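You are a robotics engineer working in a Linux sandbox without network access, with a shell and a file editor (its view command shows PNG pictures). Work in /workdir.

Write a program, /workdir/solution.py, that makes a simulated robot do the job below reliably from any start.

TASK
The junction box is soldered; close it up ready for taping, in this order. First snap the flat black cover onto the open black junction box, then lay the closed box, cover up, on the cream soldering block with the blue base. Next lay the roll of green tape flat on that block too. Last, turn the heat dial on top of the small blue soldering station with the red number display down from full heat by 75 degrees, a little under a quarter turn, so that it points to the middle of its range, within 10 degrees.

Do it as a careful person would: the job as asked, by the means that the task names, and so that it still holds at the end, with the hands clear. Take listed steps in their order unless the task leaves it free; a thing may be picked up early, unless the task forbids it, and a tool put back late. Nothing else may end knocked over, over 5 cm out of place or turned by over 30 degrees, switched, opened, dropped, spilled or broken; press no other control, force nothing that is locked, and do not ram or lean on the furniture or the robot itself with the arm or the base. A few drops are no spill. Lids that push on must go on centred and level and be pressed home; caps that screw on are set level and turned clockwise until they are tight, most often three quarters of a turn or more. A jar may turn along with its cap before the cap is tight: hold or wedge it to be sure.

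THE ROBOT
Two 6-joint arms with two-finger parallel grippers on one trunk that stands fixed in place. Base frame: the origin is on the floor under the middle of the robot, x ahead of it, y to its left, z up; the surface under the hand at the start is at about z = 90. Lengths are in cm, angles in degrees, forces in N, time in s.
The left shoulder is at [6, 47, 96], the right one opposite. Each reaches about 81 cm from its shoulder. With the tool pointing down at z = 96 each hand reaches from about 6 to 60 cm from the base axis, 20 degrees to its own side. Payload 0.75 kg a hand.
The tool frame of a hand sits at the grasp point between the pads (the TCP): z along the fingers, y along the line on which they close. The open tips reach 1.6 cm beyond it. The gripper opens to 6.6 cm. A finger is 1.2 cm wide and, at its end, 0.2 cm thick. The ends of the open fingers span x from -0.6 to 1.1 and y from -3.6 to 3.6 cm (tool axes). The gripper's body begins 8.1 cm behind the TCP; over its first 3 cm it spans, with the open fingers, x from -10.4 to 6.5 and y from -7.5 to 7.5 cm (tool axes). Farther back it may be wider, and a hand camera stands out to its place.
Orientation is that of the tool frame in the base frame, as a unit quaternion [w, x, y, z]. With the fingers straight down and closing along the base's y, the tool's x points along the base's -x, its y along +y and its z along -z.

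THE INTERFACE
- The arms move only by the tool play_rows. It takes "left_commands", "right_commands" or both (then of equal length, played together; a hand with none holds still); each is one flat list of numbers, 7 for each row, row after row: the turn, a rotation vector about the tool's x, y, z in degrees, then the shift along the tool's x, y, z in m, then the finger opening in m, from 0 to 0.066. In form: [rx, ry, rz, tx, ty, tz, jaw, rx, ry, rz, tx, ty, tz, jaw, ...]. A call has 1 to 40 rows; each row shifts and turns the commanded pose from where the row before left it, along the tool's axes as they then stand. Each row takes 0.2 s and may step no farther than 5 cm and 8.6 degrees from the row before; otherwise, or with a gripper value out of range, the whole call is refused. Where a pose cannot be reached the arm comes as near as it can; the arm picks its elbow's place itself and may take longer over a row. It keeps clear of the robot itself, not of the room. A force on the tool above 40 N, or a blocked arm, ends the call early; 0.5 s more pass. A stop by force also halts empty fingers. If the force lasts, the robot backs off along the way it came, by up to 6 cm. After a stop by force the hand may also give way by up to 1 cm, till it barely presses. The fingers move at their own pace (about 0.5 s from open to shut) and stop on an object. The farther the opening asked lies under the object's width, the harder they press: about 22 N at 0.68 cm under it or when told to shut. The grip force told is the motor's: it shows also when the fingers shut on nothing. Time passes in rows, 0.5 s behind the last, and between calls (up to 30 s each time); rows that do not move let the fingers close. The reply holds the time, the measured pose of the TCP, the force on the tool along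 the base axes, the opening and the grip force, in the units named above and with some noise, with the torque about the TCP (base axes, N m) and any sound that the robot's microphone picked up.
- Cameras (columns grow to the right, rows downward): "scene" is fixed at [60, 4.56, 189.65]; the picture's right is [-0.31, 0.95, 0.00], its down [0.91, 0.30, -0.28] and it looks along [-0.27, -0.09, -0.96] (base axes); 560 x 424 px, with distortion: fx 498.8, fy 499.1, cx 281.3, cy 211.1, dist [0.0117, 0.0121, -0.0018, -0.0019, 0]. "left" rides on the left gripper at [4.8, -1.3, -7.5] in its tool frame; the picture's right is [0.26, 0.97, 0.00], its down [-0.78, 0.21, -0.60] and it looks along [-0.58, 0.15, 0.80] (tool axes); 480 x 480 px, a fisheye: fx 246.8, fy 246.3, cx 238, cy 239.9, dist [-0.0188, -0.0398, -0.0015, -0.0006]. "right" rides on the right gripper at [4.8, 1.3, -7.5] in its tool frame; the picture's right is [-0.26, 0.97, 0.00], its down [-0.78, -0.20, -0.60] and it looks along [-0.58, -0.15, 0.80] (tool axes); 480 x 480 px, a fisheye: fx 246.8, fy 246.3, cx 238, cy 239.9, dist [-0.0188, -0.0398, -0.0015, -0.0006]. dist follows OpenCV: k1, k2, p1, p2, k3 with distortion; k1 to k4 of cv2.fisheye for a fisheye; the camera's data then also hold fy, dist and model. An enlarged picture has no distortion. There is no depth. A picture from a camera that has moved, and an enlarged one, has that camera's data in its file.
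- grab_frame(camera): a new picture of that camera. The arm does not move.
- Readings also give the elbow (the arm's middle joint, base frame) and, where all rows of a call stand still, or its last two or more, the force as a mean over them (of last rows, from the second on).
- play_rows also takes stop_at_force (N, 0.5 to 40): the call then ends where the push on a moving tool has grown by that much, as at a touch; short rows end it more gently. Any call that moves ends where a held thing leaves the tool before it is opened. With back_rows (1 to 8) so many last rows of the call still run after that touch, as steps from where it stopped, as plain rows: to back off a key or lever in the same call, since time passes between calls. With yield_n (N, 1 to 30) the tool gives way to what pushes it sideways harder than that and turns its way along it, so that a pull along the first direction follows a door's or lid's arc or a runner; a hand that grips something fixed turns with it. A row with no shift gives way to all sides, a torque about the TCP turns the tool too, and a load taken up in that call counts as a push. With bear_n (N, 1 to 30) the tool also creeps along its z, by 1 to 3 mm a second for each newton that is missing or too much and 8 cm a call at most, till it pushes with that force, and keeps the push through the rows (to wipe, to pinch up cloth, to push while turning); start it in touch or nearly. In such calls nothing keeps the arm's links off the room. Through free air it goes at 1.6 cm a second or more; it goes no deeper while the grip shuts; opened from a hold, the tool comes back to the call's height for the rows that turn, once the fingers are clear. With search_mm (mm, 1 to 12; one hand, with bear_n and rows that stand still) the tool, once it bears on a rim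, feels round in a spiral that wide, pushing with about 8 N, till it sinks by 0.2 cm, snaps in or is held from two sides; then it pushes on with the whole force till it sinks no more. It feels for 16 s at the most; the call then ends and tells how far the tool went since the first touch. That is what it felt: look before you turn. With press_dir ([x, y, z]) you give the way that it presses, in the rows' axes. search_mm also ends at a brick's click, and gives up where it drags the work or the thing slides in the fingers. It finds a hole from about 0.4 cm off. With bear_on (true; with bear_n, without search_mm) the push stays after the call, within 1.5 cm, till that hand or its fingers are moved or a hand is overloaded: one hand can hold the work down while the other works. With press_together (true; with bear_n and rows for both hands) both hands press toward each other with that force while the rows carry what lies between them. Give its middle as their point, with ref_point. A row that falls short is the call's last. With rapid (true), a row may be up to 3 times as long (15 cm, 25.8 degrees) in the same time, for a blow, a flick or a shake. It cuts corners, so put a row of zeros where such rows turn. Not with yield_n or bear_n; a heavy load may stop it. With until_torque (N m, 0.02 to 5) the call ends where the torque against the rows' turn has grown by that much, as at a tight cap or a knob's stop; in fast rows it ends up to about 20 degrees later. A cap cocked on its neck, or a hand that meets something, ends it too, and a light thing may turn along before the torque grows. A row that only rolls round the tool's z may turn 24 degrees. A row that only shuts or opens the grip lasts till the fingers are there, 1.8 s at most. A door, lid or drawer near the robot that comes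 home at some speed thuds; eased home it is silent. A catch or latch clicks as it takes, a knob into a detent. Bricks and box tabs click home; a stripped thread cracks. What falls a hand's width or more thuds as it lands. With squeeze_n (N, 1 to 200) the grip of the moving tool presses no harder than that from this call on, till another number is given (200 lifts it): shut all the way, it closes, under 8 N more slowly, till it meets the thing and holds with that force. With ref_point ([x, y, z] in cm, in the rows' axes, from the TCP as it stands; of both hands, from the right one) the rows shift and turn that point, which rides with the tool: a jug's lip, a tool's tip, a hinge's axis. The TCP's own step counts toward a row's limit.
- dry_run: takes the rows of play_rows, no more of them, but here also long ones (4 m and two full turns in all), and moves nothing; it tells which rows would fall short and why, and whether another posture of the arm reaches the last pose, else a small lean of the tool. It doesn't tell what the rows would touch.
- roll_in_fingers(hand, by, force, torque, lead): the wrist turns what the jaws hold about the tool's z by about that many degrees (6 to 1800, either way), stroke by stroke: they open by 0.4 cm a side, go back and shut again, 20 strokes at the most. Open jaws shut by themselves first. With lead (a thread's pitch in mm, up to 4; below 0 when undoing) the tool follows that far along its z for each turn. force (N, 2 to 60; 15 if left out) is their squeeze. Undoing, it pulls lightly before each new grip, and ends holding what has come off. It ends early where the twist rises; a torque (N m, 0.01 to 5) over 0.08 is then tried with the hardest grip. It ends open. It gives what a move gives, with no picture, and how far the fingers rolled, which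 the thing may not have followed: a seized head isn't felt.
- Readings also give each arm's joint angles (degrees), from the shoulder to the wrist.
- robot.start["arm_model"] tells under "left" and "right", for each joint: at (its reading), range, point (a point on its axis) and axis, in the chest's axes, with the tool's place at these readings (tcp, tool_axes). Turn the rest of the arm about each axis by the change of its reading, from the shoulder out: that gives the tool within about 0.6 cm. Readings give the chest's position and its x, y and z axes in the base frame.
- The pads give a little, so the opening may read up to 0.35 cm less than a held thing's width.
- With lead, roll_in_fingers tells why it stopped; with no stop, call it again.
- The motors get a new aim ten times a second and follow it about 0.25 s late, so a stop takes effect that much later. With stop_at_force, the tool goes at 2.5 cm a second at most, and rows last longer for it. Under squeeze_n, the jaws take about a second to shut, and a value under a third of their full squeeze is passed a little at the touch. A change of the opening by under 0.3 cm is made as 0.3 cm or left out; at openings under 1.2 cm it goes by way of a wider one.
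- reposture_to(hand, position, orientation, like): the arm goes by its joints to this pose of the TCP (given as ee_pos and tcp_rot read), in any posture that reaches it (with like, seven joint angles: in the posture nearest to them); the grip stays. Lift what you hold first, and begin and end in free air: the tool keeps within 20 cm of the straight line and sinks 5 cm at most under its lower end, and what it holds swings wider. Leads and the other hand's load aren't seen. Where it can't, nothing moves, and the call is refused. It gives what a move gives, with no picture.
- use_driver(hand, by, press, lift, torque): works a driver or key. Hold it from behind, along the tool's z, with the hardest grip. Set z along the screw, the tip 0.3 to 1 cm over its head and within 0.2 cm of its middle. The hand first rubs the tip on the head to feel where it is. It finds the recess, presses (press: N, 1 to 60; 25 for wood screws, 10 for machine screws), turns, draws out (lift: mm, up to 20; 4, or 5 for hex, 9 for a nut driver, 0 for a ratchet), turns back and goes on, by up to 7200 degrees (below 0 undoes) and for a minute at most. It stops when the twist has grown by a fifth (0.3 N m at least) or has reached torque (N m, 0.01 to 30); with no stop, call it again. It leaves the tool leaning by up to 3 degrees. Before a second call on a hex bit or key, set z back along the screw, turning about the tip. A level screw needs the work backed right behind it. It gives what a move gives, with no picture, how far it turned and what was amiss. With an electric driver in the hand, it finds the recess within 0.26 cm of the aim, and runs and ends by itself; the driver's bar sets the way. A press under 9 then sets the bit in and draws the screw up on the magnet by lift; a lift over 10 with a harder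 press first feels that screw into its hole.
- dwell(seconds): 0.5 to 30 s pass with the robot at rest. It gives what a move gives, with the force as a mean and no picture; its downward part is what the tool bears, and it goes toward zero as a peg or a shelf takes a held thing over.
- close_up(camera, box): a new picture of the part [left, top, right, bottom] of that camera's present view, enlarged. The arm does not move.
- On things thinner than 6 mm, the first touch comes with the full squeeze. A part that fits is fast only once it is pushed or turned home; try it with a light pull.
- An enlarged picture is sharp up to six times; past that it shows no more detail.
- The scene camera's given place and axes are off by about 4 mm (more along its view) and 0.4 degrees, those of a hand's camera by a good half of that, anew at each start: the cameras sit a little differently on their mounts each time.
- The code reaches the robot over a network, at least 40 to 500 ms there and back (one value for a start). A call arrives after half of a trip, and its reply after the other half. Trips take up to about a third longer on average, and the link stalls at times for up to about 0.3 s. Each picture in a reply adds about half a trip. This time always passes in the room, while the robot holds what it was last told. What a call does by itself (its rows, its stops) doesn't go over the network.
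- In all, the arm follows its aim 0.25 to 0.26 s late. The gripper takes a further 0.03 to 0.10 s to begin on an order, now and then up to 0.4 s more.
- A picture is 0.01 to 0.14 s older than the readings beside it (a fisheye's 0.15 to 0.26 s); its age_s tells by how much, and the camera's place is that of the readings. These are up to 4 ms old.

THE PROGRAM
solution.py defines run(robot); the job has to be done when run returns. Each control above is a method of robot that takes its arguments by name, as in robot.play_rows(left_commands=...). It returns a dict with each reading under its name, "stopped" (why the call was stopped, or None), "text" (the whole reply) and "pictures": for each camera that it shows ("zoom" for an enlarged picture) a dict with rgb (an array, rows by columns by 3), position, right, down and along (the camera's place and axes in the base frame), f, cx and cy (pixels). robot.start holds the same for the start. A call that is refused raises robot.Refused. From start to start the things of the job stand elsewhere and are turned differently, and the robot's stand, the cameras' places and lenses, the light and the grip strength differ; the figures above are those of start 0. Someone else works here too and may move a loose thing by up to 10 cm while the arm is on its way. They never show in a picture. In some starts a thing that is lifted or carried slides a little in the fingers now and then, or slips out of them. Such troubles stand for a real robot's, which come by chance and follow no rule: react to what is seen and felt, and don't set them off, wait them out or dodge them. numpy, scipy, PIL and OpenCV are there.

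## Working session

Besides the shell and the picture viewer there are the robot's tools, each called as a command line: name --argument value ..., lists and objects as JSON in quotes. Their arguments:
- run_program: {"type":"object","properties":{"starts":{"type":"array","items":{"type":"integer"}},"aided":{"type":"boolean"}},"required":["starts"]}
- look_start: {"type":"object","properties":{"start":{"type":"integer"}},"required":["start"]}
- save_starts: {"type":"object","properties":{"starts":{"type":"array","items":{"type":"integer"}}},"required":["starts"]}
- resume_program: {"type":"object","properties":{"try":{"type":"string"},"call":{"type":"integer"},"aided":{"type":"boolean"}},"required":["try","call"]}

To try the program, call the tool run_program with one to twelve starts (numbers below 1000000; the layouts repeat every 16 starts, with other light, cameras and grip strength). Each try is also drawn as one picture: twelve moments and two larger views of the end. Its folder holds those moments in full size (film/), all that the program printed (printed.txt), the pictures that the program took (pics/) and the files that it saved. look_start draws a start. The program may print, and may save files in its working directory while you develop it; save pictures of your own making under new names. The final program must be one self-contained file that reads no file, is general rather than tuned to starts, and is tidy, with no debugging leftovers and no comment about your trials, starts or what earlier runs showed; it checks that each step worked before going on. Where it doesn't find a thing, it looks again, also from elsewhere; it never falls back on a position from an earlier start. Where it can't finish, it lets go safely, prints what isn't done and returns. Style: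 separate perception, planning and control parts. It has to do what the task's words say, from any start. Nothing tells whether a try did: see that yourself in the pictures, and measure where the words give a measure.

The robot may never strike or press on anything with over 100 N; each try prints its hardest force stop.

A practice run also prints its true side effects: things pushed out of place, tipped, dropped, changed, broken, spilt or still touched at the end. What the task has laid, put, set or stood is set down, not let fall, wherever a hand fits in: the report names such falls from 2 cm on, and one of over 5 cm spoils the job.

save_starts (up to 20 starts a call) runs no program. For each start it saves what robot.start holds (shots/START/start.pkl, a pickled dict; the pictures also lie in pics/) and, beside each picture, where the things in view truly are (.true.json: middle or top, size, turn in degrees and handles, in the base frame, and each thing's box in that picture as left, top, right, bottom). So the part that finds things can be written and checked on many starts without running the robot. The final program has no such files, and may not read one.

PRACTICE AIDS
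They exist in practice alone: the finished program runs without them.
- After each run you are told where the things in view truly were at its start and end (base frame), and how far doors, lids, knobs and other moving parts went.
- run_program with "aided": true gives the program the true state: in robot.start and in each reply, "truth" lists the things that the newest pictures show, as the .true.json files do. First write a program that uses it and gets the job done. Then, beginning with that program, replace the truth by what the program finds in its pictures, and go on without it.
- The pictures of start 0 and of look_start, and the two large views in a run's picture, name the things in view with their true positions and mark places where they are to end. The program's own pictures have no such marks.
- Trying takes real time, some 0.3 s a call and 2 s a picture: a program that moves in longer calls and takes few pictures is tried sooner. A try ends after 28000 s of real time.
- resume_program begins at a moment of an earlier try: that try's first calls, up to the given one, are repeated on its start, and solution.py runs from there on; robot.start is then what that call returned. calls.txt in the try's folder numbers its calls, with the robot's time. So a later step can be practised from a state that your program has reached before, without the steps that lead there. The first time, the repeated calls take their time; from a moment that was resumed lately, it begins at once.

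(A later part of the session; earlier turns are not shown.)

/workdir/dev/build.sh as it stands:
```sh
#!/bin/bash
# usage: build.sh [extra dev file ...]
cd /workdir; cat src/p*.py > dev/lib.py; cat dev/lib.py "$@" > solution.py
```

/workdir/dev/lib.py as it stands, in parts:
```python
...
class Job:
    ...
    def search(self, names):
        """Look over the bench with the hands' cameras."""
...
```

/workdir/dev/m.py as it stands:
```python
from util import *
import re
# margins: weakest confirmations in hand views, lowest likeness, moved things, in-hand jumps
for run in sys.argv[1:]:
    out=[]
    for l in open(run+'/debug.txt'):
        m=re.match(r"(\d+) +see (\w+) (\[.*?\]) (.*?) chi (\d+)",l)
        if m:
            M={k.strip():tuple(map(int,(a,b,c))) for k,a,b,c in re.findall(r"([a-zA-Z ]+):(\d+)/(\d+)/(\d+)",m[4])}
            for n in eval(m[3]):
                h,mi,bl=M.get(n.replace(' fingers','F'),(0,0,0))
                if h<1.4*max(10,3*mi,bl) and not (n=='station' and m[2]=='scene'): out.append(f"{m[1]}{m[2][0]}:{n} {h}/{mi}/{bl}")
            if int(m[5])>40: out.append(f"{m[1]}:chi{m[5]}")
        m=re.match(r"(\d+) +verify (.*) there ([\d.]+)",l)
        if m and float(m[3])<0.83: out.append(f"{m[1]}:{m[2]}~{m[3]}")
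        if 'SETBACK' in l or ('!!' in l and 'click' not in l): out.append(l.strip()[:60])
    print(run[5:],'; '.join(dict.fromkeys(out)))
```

run_program --starts '[22,28,29,30,31,38,47,48,49,50,51,52]' --aided true

```text
start 22: the program ran to its end; ended at 192 s after 139 calls; force stops 0; side effects: none; picture: runs/027_start22/film.png
truly, at the start (base frame, cm): middle junction box middle [36.1, 0.8, 90.8], turned 93.0 degrees; soldering block top [54.0, 14.0, 92.0], turned -92.0 degrees; insulating tape middle [41.0, 18.8, 90.9], turned 106.0 degrees; soldering heat dial middle [68.0, -15.0, 98.5], turned to 75.0 degrees (shut -75.0, open 75.0); flux dish middle [32.0, 20.0, 91.4], turned -90.0 degrees; middle junction box lid middle [32.0, 4.0, 90.3], turned -90.0 degrees; soldering iron middle [48.8, -8.3, 95.0], turned -90.0 degrees; soldering iron cord middle [40.1, -17.2, 90.8]; soldering iron stand middle [50.8, -8.5, 93.6], turned -90.0 degrees; soldering block middle [54.0, 14.0, 91.0], turned -92.0 degrees; soldering tip cleaner middle [54.5, -1.5, 92.1], turned -90.0 degrees; test button middle [60.5, 37.5, 105.6], slid to -0.0 (shut 0.0, open 0.5); grey bench drawer middle [40.2, 15.0, 73.9], slid to 0.0 (shut 0.0, open 36.0)
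truly, at the end (base frame, cm): middle junction box middle [53.1, 10.4, 92.8], turned 133.0 degrees; soldering block top [54.0, 14.0, 92.0], turned -92.0 degrees; insulating tape middle [53.1, 18.8, 92.9], turned 116.0 degrees; soldering heat dial middle [68.0, -15.0, 98.5], turned to 0.7 degrees (shut -75.0, open 75.0); flux dish middle [32.0, 20.0, 91.4], turned -90.0 degrees; soldering iron cord middle [40.1, -17.2, 90.8]
truly, parts that move: soldering heat dial turns from -75 (shut) to 75 (open) degrees: 75 at the start, 0.7 to 75 on the way, 0.7 at the end; test button slides from 0 (shut) to 5 (open) mm: -0 at the start, -0 to -0 on the way, -0 at the end; grey bench drawer slides from 0 (shut) to 360 (open) mm: 0 at the start, 0 to 0 on the way, 0 at the end; cell tester power switch turns from 8 (shut) to -8 (open) degrees: 8 at the start, 8 to 8 on the way, 8 at the end; cell tester drawer slides from 0 (shut) to 165 (open) mm: 0 at the start, 0 to 0 on the way, 0 at the end; stop button slides from 0 (shut) to 5 (open) mm: -0 at the start, -0 to -0 on the way, -0 at the end; cell tester probe bars slides from 0 (shut) to 16 (open) mm: -0 at the start, -0 to -0 on the way, -0 at the end; air valve lever turns from 0 (shut) to 90 (open) degrees: 90 at the start, 90 to 90 on the way, 90 at the end
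Setback: the tape is not where it was

start 28: the program ran to its end; ended at 217 s after 121 calls; force stops 0; side effects: none; picture: runs/027_start28/film.png
truly, at the start (base frame, cm): middle junction box middle [37.5, 6.9, 90.8], turned 106.0 degrees; soldering block top [58.1, 17.2, 92.0], turned -88.0 degrees; insulating tape middle [40.6, 16.8, 90.9], turned 17.0 degrees; soldering heat dial middle [68.0, -15.0, 98.5], turned to 75.0 degrees (shut -75.0, open 75.0); flux dish middle [32.0, 20.0, 91.4], turned -90.0 degrees; middle junction box lid middle [32.0, 4.0, 90.3], turned -90.0 degrees; soldering iron middle [48.7, -8.3, 95.0], turned -90.0 degrees; soldering iron cord middle [40.1, -17.2, 90.8]; soldering iron stand middle [50.7, -8.5, 93.6], turned -90.0 degrees; soldering block middle [58.1, 17.2, 91.0], turned -88.0 degrees; soldering tip cleaner middle [54.5, -1.5, 92.1], turned -90.0 degrees; test button middle [60.5, 37.5, 105.6], slid to -0.0 (shut 0.0, open 0.5); grey bench drawer middle [40.2, 15.0, 73.9], slid to 0.0 (shut 0.0, open 36.0); cell tester power switch middle [60.5, 43.5, 105.7], turned to 8.0 degrees (shut 8.0, open -8.0)
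truly, at the end (base frame, cm): middle junction box middle [57.5, 13.6, 92.8], turned 137.0 degrees; soldering block top [58.1, 17.2, 92.0], turned -88.0 degrees; insulating tape middle [56.9, 22.0, 92.9], turned 17.0 degrees; soldering heat dial middle [68.0, -15.0, 98.5], turned to 0.3 degrees (shut -75.0, open 75.0); flux dish middle [32.0, 20.0, 91.4], turned -90.0 degrees; soldering iron cord middle [40.1, -17.2, 90.8]; cell tester power switch middle [60.5, 43.5, 105.7], turned to 8.0 degrees (shut 8.0, open -8.0); test button middle [60.5, 37.5, 105.6], slid to -0.0 (shut 0.0, open 0.5)
truly, parts that move: soldering heat dial turns from -75 (shut) to 75 (open) degrees: 75 at the start, -0.2 to 75 on the way, 0.3 at the end; test button slides from 0 (shut) to 5 (open) mm: -0 at the start, -0 to -0 on the way, -0 at the end; grey bench drawer slides from 0 (shut) to 360 (open) mm: 0 at the start, 0 to 0 on the way, 0 at the end; cell tester power switch turns from 8 (shut) to -8 (open) degrees: 8 at the start, 8 to 8 on the way, 8 at the end; cell tester drawer slides from 0 (shut) to 165 (open) mm: 0 at the start, 0 to 0 on the way, 0 at the end; cell tester probe bars slides from 0 (shut) to 16 (open) mm: -0 at the start, -0 to -0 on the way, -0 at the end; air valve lever turns from 0 (shut) to 90 (open) degrees: 90 at the start, 90 to 90 on the way, 90 at the end

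start 29: the program ran to its end; ended at 187 s after 120 calls; force stops 0; side effects: none; picture: runs/027_start29/film.png
truly, at the start (base frame, cm): middle junction box middle [40.3, 2.6, 90.8], turned 75.0 degrees; soldering block top [56.9, 19.1, 92.0], turned -74.0 degrees; insulating tape middle [40.8, 21.8, 90.9], turned 77.0 degrees; soldering heat dial middle [68.0, -15.0, 98.5], turned to 75.0 degrees (shut -75.0, open 75.0); flux dish middle [32.0, 20.0, 91.4], turned -90.0 degrees; middle junction box lid middle [32.0, 4.0, 90.3], turned -90.0 degrees; soldering iron cord middle [40.1, -17.2, 90.8]; soldering iron middle [48.7, -8.3, 95.0], turned -90.0 degrees; soldering iron stand middle [50.7, -8.5, 93.6], turned -90.0 degrees; soldering tip cleaner middle [54.5, -1.5, 92.1], turned -90.0 degrees; soldering block middle [56.9, 19.1, 91.0], turned -74.0 degrees; grey bench drawer middle [40.2, 15.0, 73.9], slid to 0.0 (shut 0.0, open 36.0)
truly, at the end (base frame, cm): middle junction box middle [57.1, 15.7, 92.8], turned 151.0 degrees; soldering block top [56.9, 19.1, 92.0], turned -74.0 degrees; insulating tape middle [55.4, 23.9, 92.9], turned 78.0 degrees; soldering heat dial middle [68.0, -15.0, 98.5], turned to 1.3 degrees (shut -75.0, open 75.0); flux dish middle [32.0, 20.0, 91.4], turned -90.0 degrees; soldering iron cord middle [40.1, -17.2, 90.8]
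truly, parts that move: soldering heat dial turns from -75 (shut) to 75 (open) degrees: 75 at the start, 0.8 to 75 on the way, 1.3 at the end; grey bench drawer slides from 0 (shut) to 360 (open) mm: 0 at the start, 0 to 0 on the way, 0 at the end; test button slides from 0 (shut) to 5 (open) mm: -0 at the start, -0 to -0 on the way, -0 at the end; cell tester power switch turns from 8 (shut) to -8 (open) degrees: 8 at the start, 8 to 8 on the way, 8 at the end; cell tester drawer slides from 0 (shut) to 165 (open) mm: 0 at the start, 0 to 0 on the way, 0 at the end; cell tester probe bars slides from 0 (shut) to 16 (open) mm: -0 at the start, -0 to -0 on the way, -0 at the end; air valve lever turns from 0 (shut) to 90 (open) degrees: 90 at the start, 90 to 90 on the way, 90 at the end

start 30: the program ran to its end; ended at 181 s after 127 calls; force stops 0; side effects: none; picture: runs/027_start30/film.png
truly, at the start (base frame, cm): middle junction box middle [38.7, 5.5, 90.8], turned 169.0 degrees; soldering block top [54.0, 14.0, 92.0], turned -92.0 degrees; insulating tape middle [41.3, 18.9, 90.9], turned 88.0 degrees; soldering heat dial middle [68.0, -15.0, 98.5], turned to 75.0 degrees (shut -75.0, open 75.0); flux dish middle [32.0, 20.0, 91.4], turned -90.0 degrees; soldering iron cord middle [40.1, -17.2, 90.8]; soldering iron middle [48.7, -8.3, 95.0], turned -90.0 degrees; middle junction box lid middle [32.0, 4.0, 90.3], turned -90.0 degrees; soldering iron stand middle [50.7, -8.5, 93.6], turned -90.0 degrees; soldering block middle [54.0, 14.0, 91.0], turned -92.0 degrees; soldering tip cleaner middle [54.5, -1.5, 92.1], turned -90.0 degrees; test button middle [60.5, 37.5, 105.6], slid to -0.0 (shut 0.0, open 0.5); grey bench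 drawer middle [40.2, 15.0, 73.9], slid to 0.0 (shut 0.0, open 36.0); cell tester power switch middle [60.5, 43.5, 105.7], turned to 8.0 degrees (shut 8.0, open -8.0); cell tester drawer middle [60.2, 47.5, 93.1], slid to 0.0 (shut 0.0, open 16.5)
truly, at the end (base frame, cm): middle junction box middle [53.1, 10.8, 92.8], turned 133.0 degrees; soldering block top [54.0, 14.0, 92.0], turned -92.0 degrees; insulating tape middle [53.1, 19.1, 92.9], turned 104.0 degrees; soldering heat dial middle [68.0, -15.0, 98.5], turned to 1.2 degrees (shut -75.0, open 75.0); flux dish middle [32.0, 20.0, 91.4], turned -90.0 degrees; soldering iron cord middle [40.1, -17.2, 90.8]; cell tester power switch middle [60.5, 43.5, 105.7], turned to 8.0 degrees (shut 8.0, open -8.0); test button middle [60.5, 37.5, 105.6], slid to -0.0 (shut 0.0, open 0.5)
truly, parts that move: soldering heat dial turns from -75 (shut) to 75 (open) degrees: 75 at the start, 0.6 to 75 on the way, 1.2 at the end; test button slides from 0 (shut) to 5 (open) mm: -0 at the start, -0 to -0 on the way, -0 at the end; grey bench drawer slides from 0 (shut) to 360 (open) mm: 0 at the start, 0 to 0 on the way, 0 at the end; cell tester power switch turns from 8 (shut) to -8 (open) degrees: 8 at the start, 8 to 8 on the way, 8 at the end; cell tester drawer slides from 0 (shut) to 165 (open) mm: 0 at the start, 0 to 0 on the way, 0 at the end; cell tester probe bars slides from 0 (shut) to 16 (open) mm: -0 at the start, -0 to -0 on the way, -0 at the end; air valve lever turns from 0 (shut) to 90 (open) degrees: 90 at the start, 90 to 90 on the way, 90 at the end

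start 31: the program ran to its end; ended at 233 s after 134 calls; force stops 0; side effects: none; picture: runs/027_start31/film.png
truly, at the start (base frame, cm): middle junction box middle [41.1, 3.4, 90.8], turned -106.0 degrees; soldering block top [59.3, 18.0, 92.0], turned 75.0 degrees; insulating tape middle [41.0, 16.0, 90.9], turned -90.0 degrees; soldering heat dial middle [68.0, -15.0, 98.5], turned to 75.0 degrees (shut -75.0, open 75.0); flux dish middle [32.0, 20.0, 91.4], turned -90.0 degrees; middle junction box lid middle [32.0, 4.0, 90.3], turned -90.0 degrees; soldering iron middle [48.7, -8.3, 95.0], turned -90.0 degrees; soldering iron cord middle [40.1, -17.2, 90.8]; soldering iron stand middle [50.7, -8.5, 93.6], turned -90.0 degrees; soldering tip cleaner middle [54.5, -1.5, 92.1], turned -90.0 degrees; soldering block middle [59.3, 18.0, 91.0], turned 75.0 degrees; test button middle [60.5, 37.5, 105.6], slid to -0.0 (shut 0.0, open 0.5); grey bench drawer middle [40.2, 15.0, 73.9], slid to 0.0 (shut 0.0, open 36.0); cell tester power switch middle [60.5, 43.5, 105.7], turned to 8.0 degrees (shut 8.0, open -8.0)
truly, at the end (base frame, cm): middle junction box middle [58.5, 16.2, 92.8], turned -15.0 degrees; soldering block top [59.3, 18.0, 92.0], turned 75.0 degrees; insulating tape middle [58.7, 24.2, 92.9], turned -59.0 degrees; soldering heat dial middle [68.0, -15.0, 98.5], turned to -0.2 degrees (shut -75.0, open 75.0); flux dish middle [32.0, 20.0, 91.4], turned -90.0 degrees; soldering iron cord middle [40.1, -17.2, 90.8]; test button middle [60.5, 37.5, 105.6], slid to -0.0 (shut 0.0, open 0.5); cell tester power switch middle [60.5, 43.5, 105.7], turned to 8.0 degrees (shut 8.0, open -8.0)
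truly, parts that move: soldering heat dial turns from -75 (shut) to 75 (open) degrees: 75 at the start, -0.4 to 75 on the way, -0.2 at the end; test button slides from 0 (shut) to 5 (open) mm: -0 at the start, -0 to -0 on the way, -0 at the end; grey bench drawer slides from 0 (shut) to 360 (open) mm: 0 at the start, 0 to 0 on the way, 0 at the end; cell tester power switch turns from 8 (shut) to -8 (open) degrees: 8 at the start, 8 to 8 on the way, 8 at the end; cell tester drawer slides from 0 (shut) to 165 (open) mm: 0 at the start, 0 to 0 on the way, 0 at the end; cell tester probe bars slides from 0 (shut) to 16 (open) mm: -0 at the start, -0 to -0 on the way, -0 at the end; stop button slides from 0 (shut) to 5 (open) mm: -0 at the start, -0 to -0 on the way, -0 at the end; start button slides from 0 (shut) to 5 (open) mm: -0 at the start, -0 to -0 on the way, -0 at the end
Setback: the tape is not where it was

start 38: the program ran to its end; ended at 176 s after 123 calls; force stops 0; side effects: none; picture: runs/027_start38/film.png
truly, at the start (base frame, cm): middle junction box middle [36.1, 0.8, 90.8], turned 93.0 degrees; soldering block top [54.0, 14.0, 92.0], turned -92.0 degrees; insulating tape middle [41.0, 18.8, 90.9], turned 106.0 degrees; soldering heat dial middle [68.0, -15.0, 98.5], turned to 75.0 degrees (shut -75.0, open 75.0); flux dish middle [32.0, 20.0, 91.4], turned -90.0 degrees; middle junction box lid middle [32.0, 4.0, 90.3], turned -90.0 degrees; soldering iron middle [48.8, -8.3, 95.0], turned -90.0 degrees; soldering iron cord middle [40.1, -17.2, 90.8]; soldering iron stand middle [50.8, -8.5, 93.6], turned -90.0 degrees; soldering tip cleaner middle [54.5, -1.5, 92.1], turned -90.0 degrees; soldering block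 middle [54.0, 14.0, 91.0], turned -92.0 degrees; grey bench drawer middle [40.2, 15.0, 73.9], slid to 0.0 (shut 0.0, open 36.0)
truly, at the end (base frame, cm): middle junction box middle [53.2, 10.4, 92.8], turned 133.0 degrees; soldering block top [54.0, 14.0, 92.0], turned -92.0 degrees; insulating tape middle [53.1, 19.0, 92.9], turned 124.0 degrees; soldering heat dial middle [68.0, -15.0, 98.5], turned to 1.0 degrees (shut -75.0, open 75.0); flux dish middle [32.0, 20.0, 91.4], turned -90.0 degrees; soldering iron cord middle [40.1, -17.2, 90.8]
truly, parts that move: soldering heat dial turns from -75 (shut) to 75 (open) degrees: 75 at the start, -0 to 75 on the way, 1 at the end; grey bench drawer slides from 0 (shut) to 360 (open) mm: 0 at the start, 0 to 0 on the way, 0 at the end; cell tester power switch turns from 8 (shut) to -8 (open) degrees: 8 at the start, 8 to 8 on the way, 8 at the end; test button slides from 0 (shut) to 5 (open) mm: -0 at the start, -0 to -0 on the way, -0 at the end; stop button slides from 0 (shut) to 5 (open) mm: -0 at the start, -0 to -0 on the way, -0 at the end; cell tester drawer slides from 0 (shut) to 165 (open) mm: 0 at the start, 0 to 0 on the way, 0 at the end; cell tester probe bars slides from 0 (shut) to 16 (open) mm: -0 at the start, -0 to -0 on the way, -0 at the end; air valve lever turns from 0 (shut) to 90 (open) degrees: 90 at the start, 90 to 90 on the way, 90 at the end

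start 47: the program ran to its end; ended at 176 s after 130 calls; force stops 0; side effects: none; picture: runs/027_start47/film.png
truly, at the start (base frame, cm): middle junction box middle [41.1, 3.4, 90.8], turned -106.0 degrees; soldering block top [59.3, 18.0, 92.0], turned 75.0 degrees; insulating tape middle [41.0, 16.0, 90.9], turned -90.0 degrees; soldering heat dial middle [68.0, -15.0, 98.5], turned to 75.0 degrees (shut -75.0, open 75.0); flux dish middle [32.0, 20.0, 91.4], turned -90.0 degrees; soldering iron cord middle [40.1, -17.2, 90.8]; soldering iron middle [48.7, -8.3, 95.0], turned -90.0 degrees; middle junction box lid middle [32.0, 4.0, 90.3], turned -90.0 degrees; soldering iron stand middle [50.7, -8.5, 93.6], turned -90.0 degrees; soldering tip cleaner middle [54.5, -1.5, 92.1], turned -90.0 degrees; soldering block middle [59.3, 18.0, 91.0], turned 75.0 degrees; test button middle [60.5, 37.5, 105.6], slid to -0.0 (shut 0.0, open 0.5); grey bench drawer middle [40.2, 15.0, 73.9], slid to 0.0 (shut 0.0, open 36.0); cell tester power switch middle [60.5, 43.5, 105.7], turned to 8.0 degrees (shut 8.0, open -8.0); cell tester drawer middle [60.2, 47.5, 93.1], slid to 0.0 (shut 0.0, open 16.5); cell tester middle [63.5, 47.5, 97.5], turned -90.0 degrees
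truly, at the end (base frame, cm): middle junction box middle [58.5, 16.2, 92.8], turned -15.0 degrees; soldering block top [59.3, 18.0, 92.0], turned 75.0 degrees; insulating tape middle [59.4, 23.1, 92.9], turned -136.0 degrees; soldering heat dial middle [68.0, -15.0, 98.5], turned to -0.5 degrees (shut -75.0, open 75.0); flux dish middle [32.0, 20.0, 91.4], turned -90.0 degrees; soldering iron cord middle [40.1, -17.2, 90.8]
truly, parts that move: soldering heat dial turns from -75 (shut) to 75 (open) degrees: 75 at the start, -0.5 to 75 on the way, -0.5 at the end; test button slides from 0 (shut) to 5 (open) mm: -0 at the start, -0 to -0 on the way, -0 at the end; grey bench drawer slides from 0 (shut) to 360 (open) mm: 0 at the start, 0 to 0 on the way, 0 at the end; cell tester power switch turns from 8 (shut) to -8 (open) degrees: 8 at the start, 8 to 8 on the way, 8 at the end; cell tester drawer slides from 0 (shut) to 165 (open) mm: 0 at the start, 0 to 0 on the way, 0 at the end; cell tester probe bars slides from 0 (shut) to 16 (open) mm: -0 at the start, -0 to -0 on the way, -0 at the end; belt dial turns from -40 (shut) to 40 (open) degrees: 40 at the start, 40 to 40 on the way, 40 at the end; air valve lever turns from 0 (shut) to 90 (open) degrees: 90 at the start, 90 to 90 on the way, 90 at the end

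start 48: the program ran to its end; ended at 192 s after 123 calls; force stops 0; side effects: none; picture: runs/027_start48/film.png
truly, at the start (base frame, cm): middle junction box middle [39.9, 0.6, 90.8], turned -167.0 degrees; soldering block top [57.5, 14.7, 92.0], turned -91.0 degrees; insulating tape middle [43.8, 25.3, 90.9], turned 168.0 degrees; soldering heat dial middle [68.0, -15.0, 98.5], turned to 75.0 degrees (shut -75.0, open 75.0); flux dish middle [32.0, 20.0, 91.4], turned -90.0 degrees; middle junction box lid middle [32.0, 4.0, 90.3], turned -90.0 degrees; soldering iron cord middle [40.1, -17.2, 90.8]; soldering iron middle [48.7, -8.3, 95.0], turned -90.0 degrees; soldering iron stand middle [50.7, -8.5, 93.6], turned -90.0 degrees; soldering tip cleaner middle [54.5, -1.5, 92.1], turned -90.0 degrees; soldering block middle [57.5, 14.7, 91.0], turned -91.0 degrees; grey bench drawer middle [40.2, 15.0, 73.9], slid to 0.0 (shut 0.0, open 36.0); test button middle [60.5, 37.5, 105.6], slid to -0.0 (shut 0.0, open 0.5)
truly, at the end (base frame, cm): middle junction box middle [56.9, 11.2, 92.8], turned 119.0 degrees; soldering block top [57.5, 14.7, 92.0], turned -91.0 degrees; insulating tape middle [56.7, 19.6, 92.9], turned -158.0 degrees; soldering heat dial middle [68.0, -15.0, 98.5], turned to -0.1 degrees (shut -75.0, open 75.0); flux dish middle [32.0, 20.0, 91.4], turned -90.0 degrees; soldering iron cord middle [40.1, -17.2, 90.8]; test button middle [60.5, 37.5, 105.6], slid to -0.0 (shut 0.0, open 0.5)
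truly, parts that move: soldering heat dial turns from -75 (shut) to 75 (open) degrees: 75 at the start, -0.1 to 75 on the way, -0.1 at the end; grey bench drawer slides from 0 (shut) to 360 (open) mm: 0 at the start, 0 to 0 on the way, 0 at the end; test button slides from 0 (shut) to 5 (open) mm: -0 at the start, -0 to -0 on the way, -0 at the end; cell tester power switch turns from 8 (shut) to -8 (open) degrees: 8 at the start, 8 to 8 on the way, 8 at the end; cell tester drawer slides from 0 (shut) to 165 (open) mm: 0 at the start, 0 to 0 on the way, 0 at the end; cell tester probe bars slides from 0 (shut) to 16 (open) mm: -0 at the start, -0 to -0 on the way, -0 at the end; stop button slides from 0 (shut) to 5 (open) mm: -0 at the start, -0 to -0 on the way, -0 at the end; air valve lever turns from 0 (shut) to 90 (open) degrees: 90 at the start, 90 to 90 on the way, 90 at the end

start 49: the program ran to its end; ended at 174 s after 125 calls; force stops 0; side effects: none; picture: runs/027_start49/film.png
truly, at the start (base frame, cm): middle junction box middle [40.3, 1.4, 90.8], turned -131.0 degrees; soldering block top [54.0, 14.0, 92.0], turned -92.0 degrees; insulating tape middle [39.9, 18.7, 90.9], turned -178.0 degrees; soldering heat dial middle [68.0, -15.0, 98.5], turned to 75.0 degrees (shut -75.0, open 75.0); flux dish middle [32.0, 20.0, 91.4], turned -90.0 degrees; middle junction box lid middle [32.0, 4.0, 90.3], turned -90.0 degrees; soldering iron middle [48.8, -8.3, 95.0], turned -90.0 degrees; soldering iron cord middle [40.1, -17.2, 90.8]; soldering iron stand middle [50.8, -8.5, 93.6], turned -90.0 degrees; soldering block middle [54.0, 14.0, 91.0], turned -92.0 degrees; soldering tip cleaner middle [54.5, -1.5, 92.1],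 turned -90.0 degrees; test button middle [60.5, 37.5, 105.6], slid to -0.0 (shut 0.0, open 0.5); grey bench drawer middle [40.2, 15.0, 73.9], slid to 0.0 (shut 0.0, open 36.0); cell tester power switch middle [60.5, 43.5, 105.7], turned to 8.0 degrees (shut 8.0, open -8.0)
truly, at the end (base frame, cm): middle junction box middle [53.9, 9.6, 92.8], turned -47.0 degrees; soldering block top [54.0, 14.0, 92.0], turned -92.0 degrees; insulating tape middle [52.9, 19.1, 92.9], turned -171.0 degrees; soldering heat dial middle [68.0, -15.0, 98.5], turned to 1.1 degrees (shut -75.0, open 75.0); flux dish middle [32.0, 20.0, 91.4], turned -90.0 degrees; soldering iron cord middle [40.1, -17.2, 90.8]; cell tester power switch middle [60.5, 43.5, 105.7], turned to 8.0 degrees (shut 8.0, open -8.0); test button middle [60.5, 37.5, 105.6], slid to -0.0 (shut 0.0, open 0.5)
truly, parts that move: soldering heat dial turns from -75 (shut) to 75 (open) degrees: 75 at the start, 0.7 to 75 on the way, 1.1 at the end; test button slides from 0 (shut) to 5 (open) mm: -0 at the start, -0 to -0 on the way, -0 at the end; grey bench drawer slides from 0 (shut) to 360 (open) mm: 0 at the start, 0 to 0 on the way, 0 at the end; cell tester power switch turns from 8 (shut) to -8 (open) degrees: 8 at the start, 8 to 8 on the way, 8 at the end; cell tester drawer slides from 0 (shut) to 165 (open) mm: 0 at the start, 0 to 0 on the way, 0 at the end; cell tester probe bars slides from 0 (shut) to 16 (open) mm: -0 at the start, -0 to -0 on the way, -0 at the end; stop button slides from 0 (shut) to 5 (open) mm: -0 at the start, -0 to -0 on the way, -0 at the end; air valve lever turns from 0 (shut) to 90 (open) degrees: 90 at the start, 90 to 90 on the way, 90 at the end

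start 50: the program ran to its end; ended at 175 s after 132 calls; force stops 0; side effects: none; picture: runs/027_start50/film.png
truly, at the start (base frame, cm): middle junction box middle [39.6, -1.2, 90.8], turned 13.0 degrees; soldering block top [57.3, 11.4, 92.0], turned 79.0 degrees; insulating tape middle [41.0, 11.8, 90.9], turned -81.0 degrees; soldering heat dial middle [68.0, -20.0, 98.5], turned to 75.0 degrees (shut -75.0, open 75.0); flux dish middle [32.0, 15.0, 91.4], turned -90.0 degrees; middle junction box lid middle [32.0, -1.0, 90.3], turned -90.0 degrees; soldering iron middle [48.7, -13.3, 95.0], turned -90.0 degrees; soldering iron cord middle [40.1, -22.2, 90.8]; soldering iron stand middle [50.7, -13.5, 93.6], turned -90.0 degrees; soldering tip cleaner middle [54.5, -6.5, 92.1], turned -90.0 degrees; soldering block middle [57.3, 11.4, 91.0], turned 79.0 degrees; grey bench drawer middle [40.2, 10.0, 73.9], slid to 0.0 (shut 0.0, open 36.0); test button middle [60.5, 32.5, 105.6], slid to -0.0 (shut 0.0, open 0.5); cell tester power switch middle [60.5, 38.5, 105.7], turned to 8.0 degrees (shut 8.0, open -8.0)
truly, at the end (base frame, cm): middle junction box middle [56.2, 6.9, 92.8], turned -56.0 degrees; soldering block top [57.3, 11.4, 92.0], turned 79.0 degrees; insulating tape middle [57.0, 16.5, 92.9], turned -82.0 degrees; soldering heat dial middle [68.0, -20.0, 98.5], turned to 0.2 degrees (shut -75.0, open 75.0); soldering iron cord middle [40.1, -22.2, 90.8]; flux dish middle [32.0, 15.0, 91.4], turned -90.0 degrees; soldering iron middle [48.7, -13.3, 95.0], turned -90.0 degrees
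truly, parts that move: soldering heat dial turns from -75 (shut) to 75 (open) degrees: 75 at the start, 0.2 to 75 on the way, 0.2 at the end; grey bench drawer slides from 0 (shut) to 360 (open) mm: 0 at the start, 0 to 0 on the way, 0 at the end; test button slides from 0 (shut) to 5 (open) mm: -0 at the start, -0 to -0 on the way, -0 at the end; cell tester power switch turns from 8 (shut) to -8 (open) degrees: 8 at the start, 8 to 8 on the way, 8 at the end; cell tester drawer slides from 0 (shut) to 165 (open) mm: 0 at the start, 0 to 0 on the way, 0 at the end; cell tester probe bars slides from 0 (shut) to 16 (open) mm: -0 at the start, -0 to -0 on the way, -0 at the end; air valve lever turns from 0 (shut) to 90 (open) degrees: 90 at the start, 90 to 90 on the way, 90 at the end

start 51: the program ran to its end; ended at 167 s after 127 calls; force stops 0; side effects: none; picture: runs/027_start51/film.png
truly, at the start (base frame, cm): middle junction box middle [41.3, 18.4, 90.8], turned 165.0 degrees; soldering block top [59.3, 20.7, 92.0], turned 82.0 degrees; insulating tape middle [41.1, 34.1, 90.9], turned -26.0 degrees; soldering heat dial middle [68.0, -10.0, 98.5], turned to 75.0 degrees (shut -75.0, open 75.0); flux dish middle [32.0, 25.0, 91.4], turned -90.0 degrees; middle junction box lid middle [32.0, 9.0, 90.3], turned -90.0 degrees; soldering iron middle [48.8, -3.3, 95.0], turned -90.0 degrees; test button middle [60.5, 42.5, 105.6], slid to -0.0 (shut 0.0, open 0.5); soldering block middle [59.3, 20.7, 91.0], turned 82.0 degrees; soldering tip cleaner middle [54.5, 3.5, 92.1], turned -90.0 degrees; cell tester power switch middle [60.5, 48.5, 105.7], turned to 8.0 degrees (shut 8.0, open -8.0); soldering iron stand middle [50.8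, -3.5, 93.6], turned -90.0 degrees; grey bench drawer middle [40.2, 20.0, 73.9], slid to 0.0 (shut 0.0, open 36.0); soldering iron cord middle [40.1, -12.2, 90.8]
truly, at the end (base frame, cm): middle junction box middle [58.0, 17.3, 92.8], turned 127.0 degrees; soldering block top [59.3, 20.7, 92.0], turned 82.0 degrees; insulating tape middle [60.1, 25.8, 92.9], turned -21.0 degrees; soldering heat dial middle [68.0, -10.0, 98.5], turned to 1.2 degrees (shut -75.0, open 75.0); flux dish middle [32.0, 25.0, 91.4], turned -90.0 degrees; test button middle [60.5, 42.5, 105.6], slid to -0.0 (shut 0.0, open 0.5); cell tester power switch middle [60.5, 48.5, 105.7], turned to 8.0 degrees (shut 8.0, open -8.0); soldering iron cord middle [40.1, -12.2, 90.8]
truly, parts that move: soldering heat dial turns from -75 (shut) to 75 (open) degrees: 75 at the start, 0.7 to 75 on the way, 1.2 at the end; test button slides from 0 (shut) to 5 (open) mm: -0 at the start, -0 to -0 on the way, -0 at the end; cell tester power switch turns from 8 (shut) to -8 (open) degrees: 8 at the start, 8 to 8 on the way, 8 at the end; grey bench drawer slides from 0 (shut) to 360 (open) mm: 0 at the start, 0 to 0 on the way, 0 at the end; cell tester drawer slides from 0 (shut) to 165 (open) mm: 0 at the start, 0 to 0 on the way, 0 at the end; cell tester probe bars slides from 0 (shut) to 16 (open) mm: -0 at the start, -0 to -0 on the way, -0 at the end; air valve lever turns from 0 (shut) to 90 (open) degrees: 90 at the start, 90 to 90 on the way, 90 at the end

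start 52: the program ran to its end; ended at 170 s after 124 calls; force stops 0; side effects: none; picture: runs/027_start52/film.png
truly, at the start (base frame, cm): middle junction box middle [38.4, -2.8, 90.8], turned -59.0 degrees; soldering block top [57.6, 8.3, 92.0], turned -171.0 degrees; insulating tape middle [39.8, 8.6, 90.9], turned 88.0 degrees; soldering heat dial middle [68.0, -25.0, 98.5], turned to 75.0 degrees (shut -75.0, open 75.0); soldering iron middle [48.7, -18.3, 95.0], turned -90.0 degrees; flux dish middle [32.0, 10.0, 91.4], turned -90.0 degrees; middle junction box lid middle [32.0, -6.0, 90.3], turned -90.0 degrees; soldering iron cord middle [40.1, -27.2, 90.8]; soldering iron stand middle [50.7, -18.5, 93.6], turned -90.0 degrees; soldering tip cleaner middle [54.5, -11.5, 92.1], turned -90.0 degrees; soldering block middle [57.6, 8.3, 91.0], turned -171.0 degrees; test button middle [60.5, 27.5, 105.6], slid to -0.0 (shut 0.0, open 0.5); grey bench drawer middle [40.2, 5.0, 73.9], slid to 0.0 (shut 0.0, open 36.0); cell tester power switch middle [60.5, 33.5, 105.7], turned to 8.0 degrees (shut 8.0, open -8.0); soldering station middle [71.5, -25.0, 95.1], turned -90.0 degrees
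truly, at the end (base frame, cm): middle junction box middle [60.7, 9.5, 92.8], turned -36.0 degrees; soldering block top [57.6, 8.3, 92.0], turned -171.0 degrees; insulating tape middle [52.7, 8.6, 92.9], turned 64.0 degrees; soldering heat dial middle [68.0, -25.0, 98.5], turned to -0.3 degrees (shut -75.0, open 75.0); soldering iron cord middle [40.1, -27.2, 90.8]; soldering iron middle [48.7, -18.3, 95.0], turned -90.0 degrees; cell tester power switch middle [60.5, 33.5, 105.7], turned to 8.0 degrees (shut 8.0, open -8.0); flux dish middle [32.0, 10.0, 91.4], turned -90.0 degrees; test button middle [60.5, 27.5, 105.6], slid to -0.0 (shut 0.0, open 0.5)
truly, parts that move: soldering heat dial turns from -75 (shut) to 75 (open) degrees: 75 at the start, -0.3 to 75 on the way, -0.3 at the end; test button slides from 0 (shut) to 5 (open) mm: -0 at the start, -0 to -0 on the way, -0 at the end; grey bench drawer slides from 0 (shut) to 360 (open) mm: 0 at the start, 0 to 0 on the way, 0 at the end; cell tester power switch turns from 8 (shut) to -8 (open) degrees: 8 at the start, 8 to 8 on the way, 8 at the end; cell tester drawer slides from 0 (shut) to 165 (open) mm: 0 at the start, 0 to 0 on the way, 0 at the end; stop button slides from 0 (shut) to 5 (open) mm: -0 at the start, -0 to -0 on the way, -0 at the end; air valve lever turns from 0 (shut) to 90 (open) degrees: 90 at the start, 90 to 90 on the way, 90 at the end
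```

```bash
cd /workdir && python3 dev/m.py runs/027_* | cut -c1-170 | head -40; cat > dev/f.py <<'E'
import sys,re,numpy as np
for r in sys.argv[1:]:
    best=[];snaps=0
    for l in open(r+'/debug.txt'):
        m=re.search(r'(mv|press).*\[(-?[\d.]+), (-?[\d.]+), (-?[\d.]+)\]',l)
        if m: best.append((round(float(np.linalg.norm([float(x) for x in m.groups()[1:]]))),l.split()[0],m.group(1)))
        snaps+='!! snap' in l
    print(r[5:],'snap',snaps,sorted(best)[-3:],re.findall(r'PLAN (\D+) cost ([\d.]+)',open(r+'/debug.txt').read()))
E
python3 dev/f.py runs/027_* | tr -d "'"
```

```text
027_start22 34 !! snap None; 76l:tape 0/60/6; 76l:tape 6/48/10; 76 SETBACK the tape is not where it was; 83s:tape 0/137/14
027_start28 32 !! snap None
027_start29 34 !! snap None
027_start30 34 !! snap None
027_start31 33 !! snap None; 72l:tape 0/68/0; 72 SETBACK the tape is not where it was; 79s:tape 0/119/0
027_start38 32 !! snap None; 68l:tape 46/13/0
027_start47 38 !! snap None
027_start48 33 !! snap None; 53l:closed box 52/13/4
027_start49 35 !! snap None
027_start50 38 !! snap None
027_start51 35 !! snap None
027_start52 30 !! snap None
027_start22 snap 1 [(25, 58, mv), (25, 61, mv), (29, 4, mv)] [(cover, 2.9), (closed box, 0.8), (tape, 0.7), (tape, 0.7)]
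027_start28 snap 1 [(24, 78, mv), (26, 111, mv), (27, 4, mv)] [(cover, 0.3), (closed box, 1.0), (tape, 1.1)]
027_start29 snap 1 [(29, 81, mv), (30, 110, mv), (30, 30, mv)] [(cover, 0.9), (closed box, 1.2), (tape, 0.7)]
027_start30 snap 1 [(27, 30, mv), (27, 31, mv), (28, 37, mv)] [(cover, 1.3), (closed box, 1.0), (tape, 0.7)]
027_start31 snap 1 [(26, 122, mv), (27, 120, mv), (28, 124, mv)] [(cover, 0.8), (closed box, 1.5), (tape, 2.1), (tape, 2.2)]
027_start38 snap 1 [(25, 4, mv), (25, 79, mv), (27, 113, mv)] [(cover, 2.8), (closed box, 0.8), (tape, 0.7)]
027_start47 snap 1 [(27, 110, mv), (27, 87, mv), (29, 120, mv)] [(cover, 0.8), (closed box, 1.5), (tape, 1.8)]
027_start48 snap 1 [(26, 105, mv), (28, 113, mv), (28, 115, mv)] [(cover, 1.0), (closed box, 3.1), (tape, 1.1)]
027_start49 snap 1 [(26, 46, mv), (28, 115, mv), (31, 4, mv)] [(cover, 1.1), (closed box, 2.8), (tape, 0.7)]
027_start50 snap 1 [(28, 32, mv), (30, 124, mv), (30, 4, mv)] [(cover, 2.8), (closed box, 2.5), (tape, 1.6)]
027_start51 snap 1 [(27, 80, mv), (28, 86, mv), (29, 117, mv)] [(cover, 0.3), (closed box, 0.9), (tape, 1.0)]
027_start52 snap 1 [(27, 114, mv), (28, 1, mv), (28, 51, mv)] [(cover, 0.4), (closed box, 3.3), (tape, 1.7)]
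```

View /workdir/runs/027_start47/film.png

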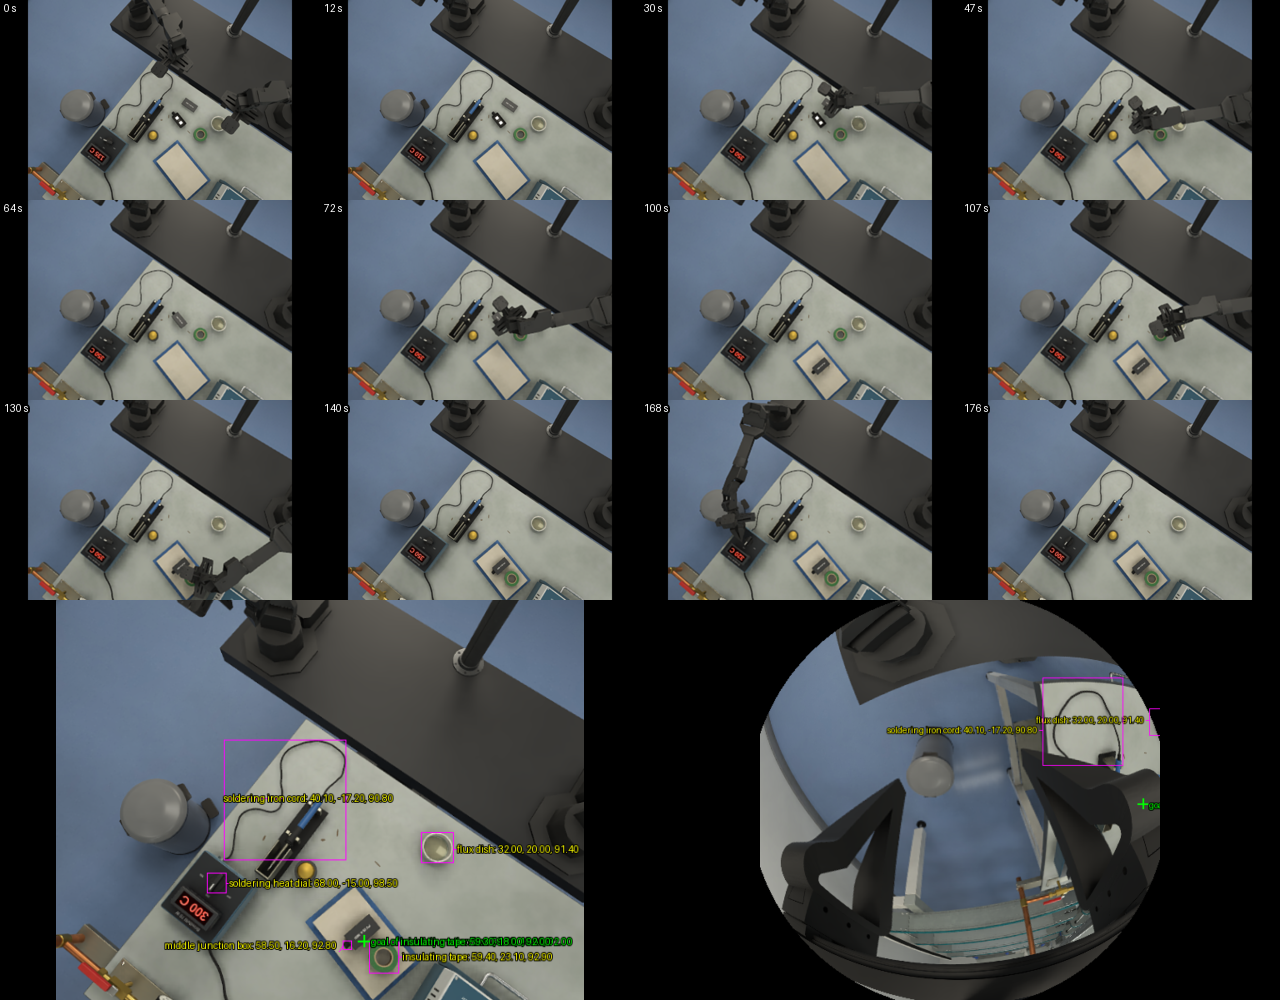

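```bash
cd /workdir && cat > dev/final.py <<'E'
import glob,re,ast,collections
parts=[''.join(l for l in open(f) if '# DEV' not in l).strip('\n') for f in sorted(glob.glob('/workdir/src/p*.py'))]
s='\n\n\n'.join(parts)+'\n'; open('/workdir/solution.py','w').write(s)
t=ast.parse(s); L=s.split('\n'); print(len(L),'lines; long:',[i+1 for i,l in enumerate(L) if len(l)>120],'trailing',[i+1 for i,l in enumerate(L) if l!=l.rstrip()],'3 blanks', '\n\n\n\n' in s)
used=collections.Counter(); defs=[]
for n in ast.walk(t):
    if isinstance(n,ast.Name): (used.update([n.id]) if isinstance(n.ctx,ast.Load) else defs.append(n.id))
    elif isinstance(n,ast.Attribute): (used.update([n.attr]) if isinstance(n.ctx,ast.Load) else defs.append(n.attr))
    elif isinstance(n,(ast.FunctionDef,ast.ClassDef)): defs.append(n.name)
    elif isinstance(n,ast.alias): defs.append(n.asname or n.name)
print('unused',sorted({d for d in defs if not used[d]}))
for f in ast.walk(t):
    if isinstance(f,ast.FunctionDef):
        u={n.id for n in ast.walk(f) if isinstance(n,ast.Name) and isinstance(n.ctx,ast.Load)}
        d={n.id for n in ast.walk(f) if isinstance(n,ast.Name) and isinstance(n.ctx,ast.Store)}|{a.arg for a in f.args.args}
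        if d-u-{'_','self'}: print('local',f.name,d-u-{'_','self'})
print([l for l in L if re.search(r'truth|DEV|debug|open\(|pickle',l)])
E
python3 dev/final.py
```

```text
1570 lines; long: [] trailing [] 3 blanks False
unused ['_', '__init__', 'limits']
[]
```

```bash
cd /workdir && sed -i '/self.limits = /d' src/p1_geometry.py && dev/build.sh dev/rec.py
```

```text
(no output)
```

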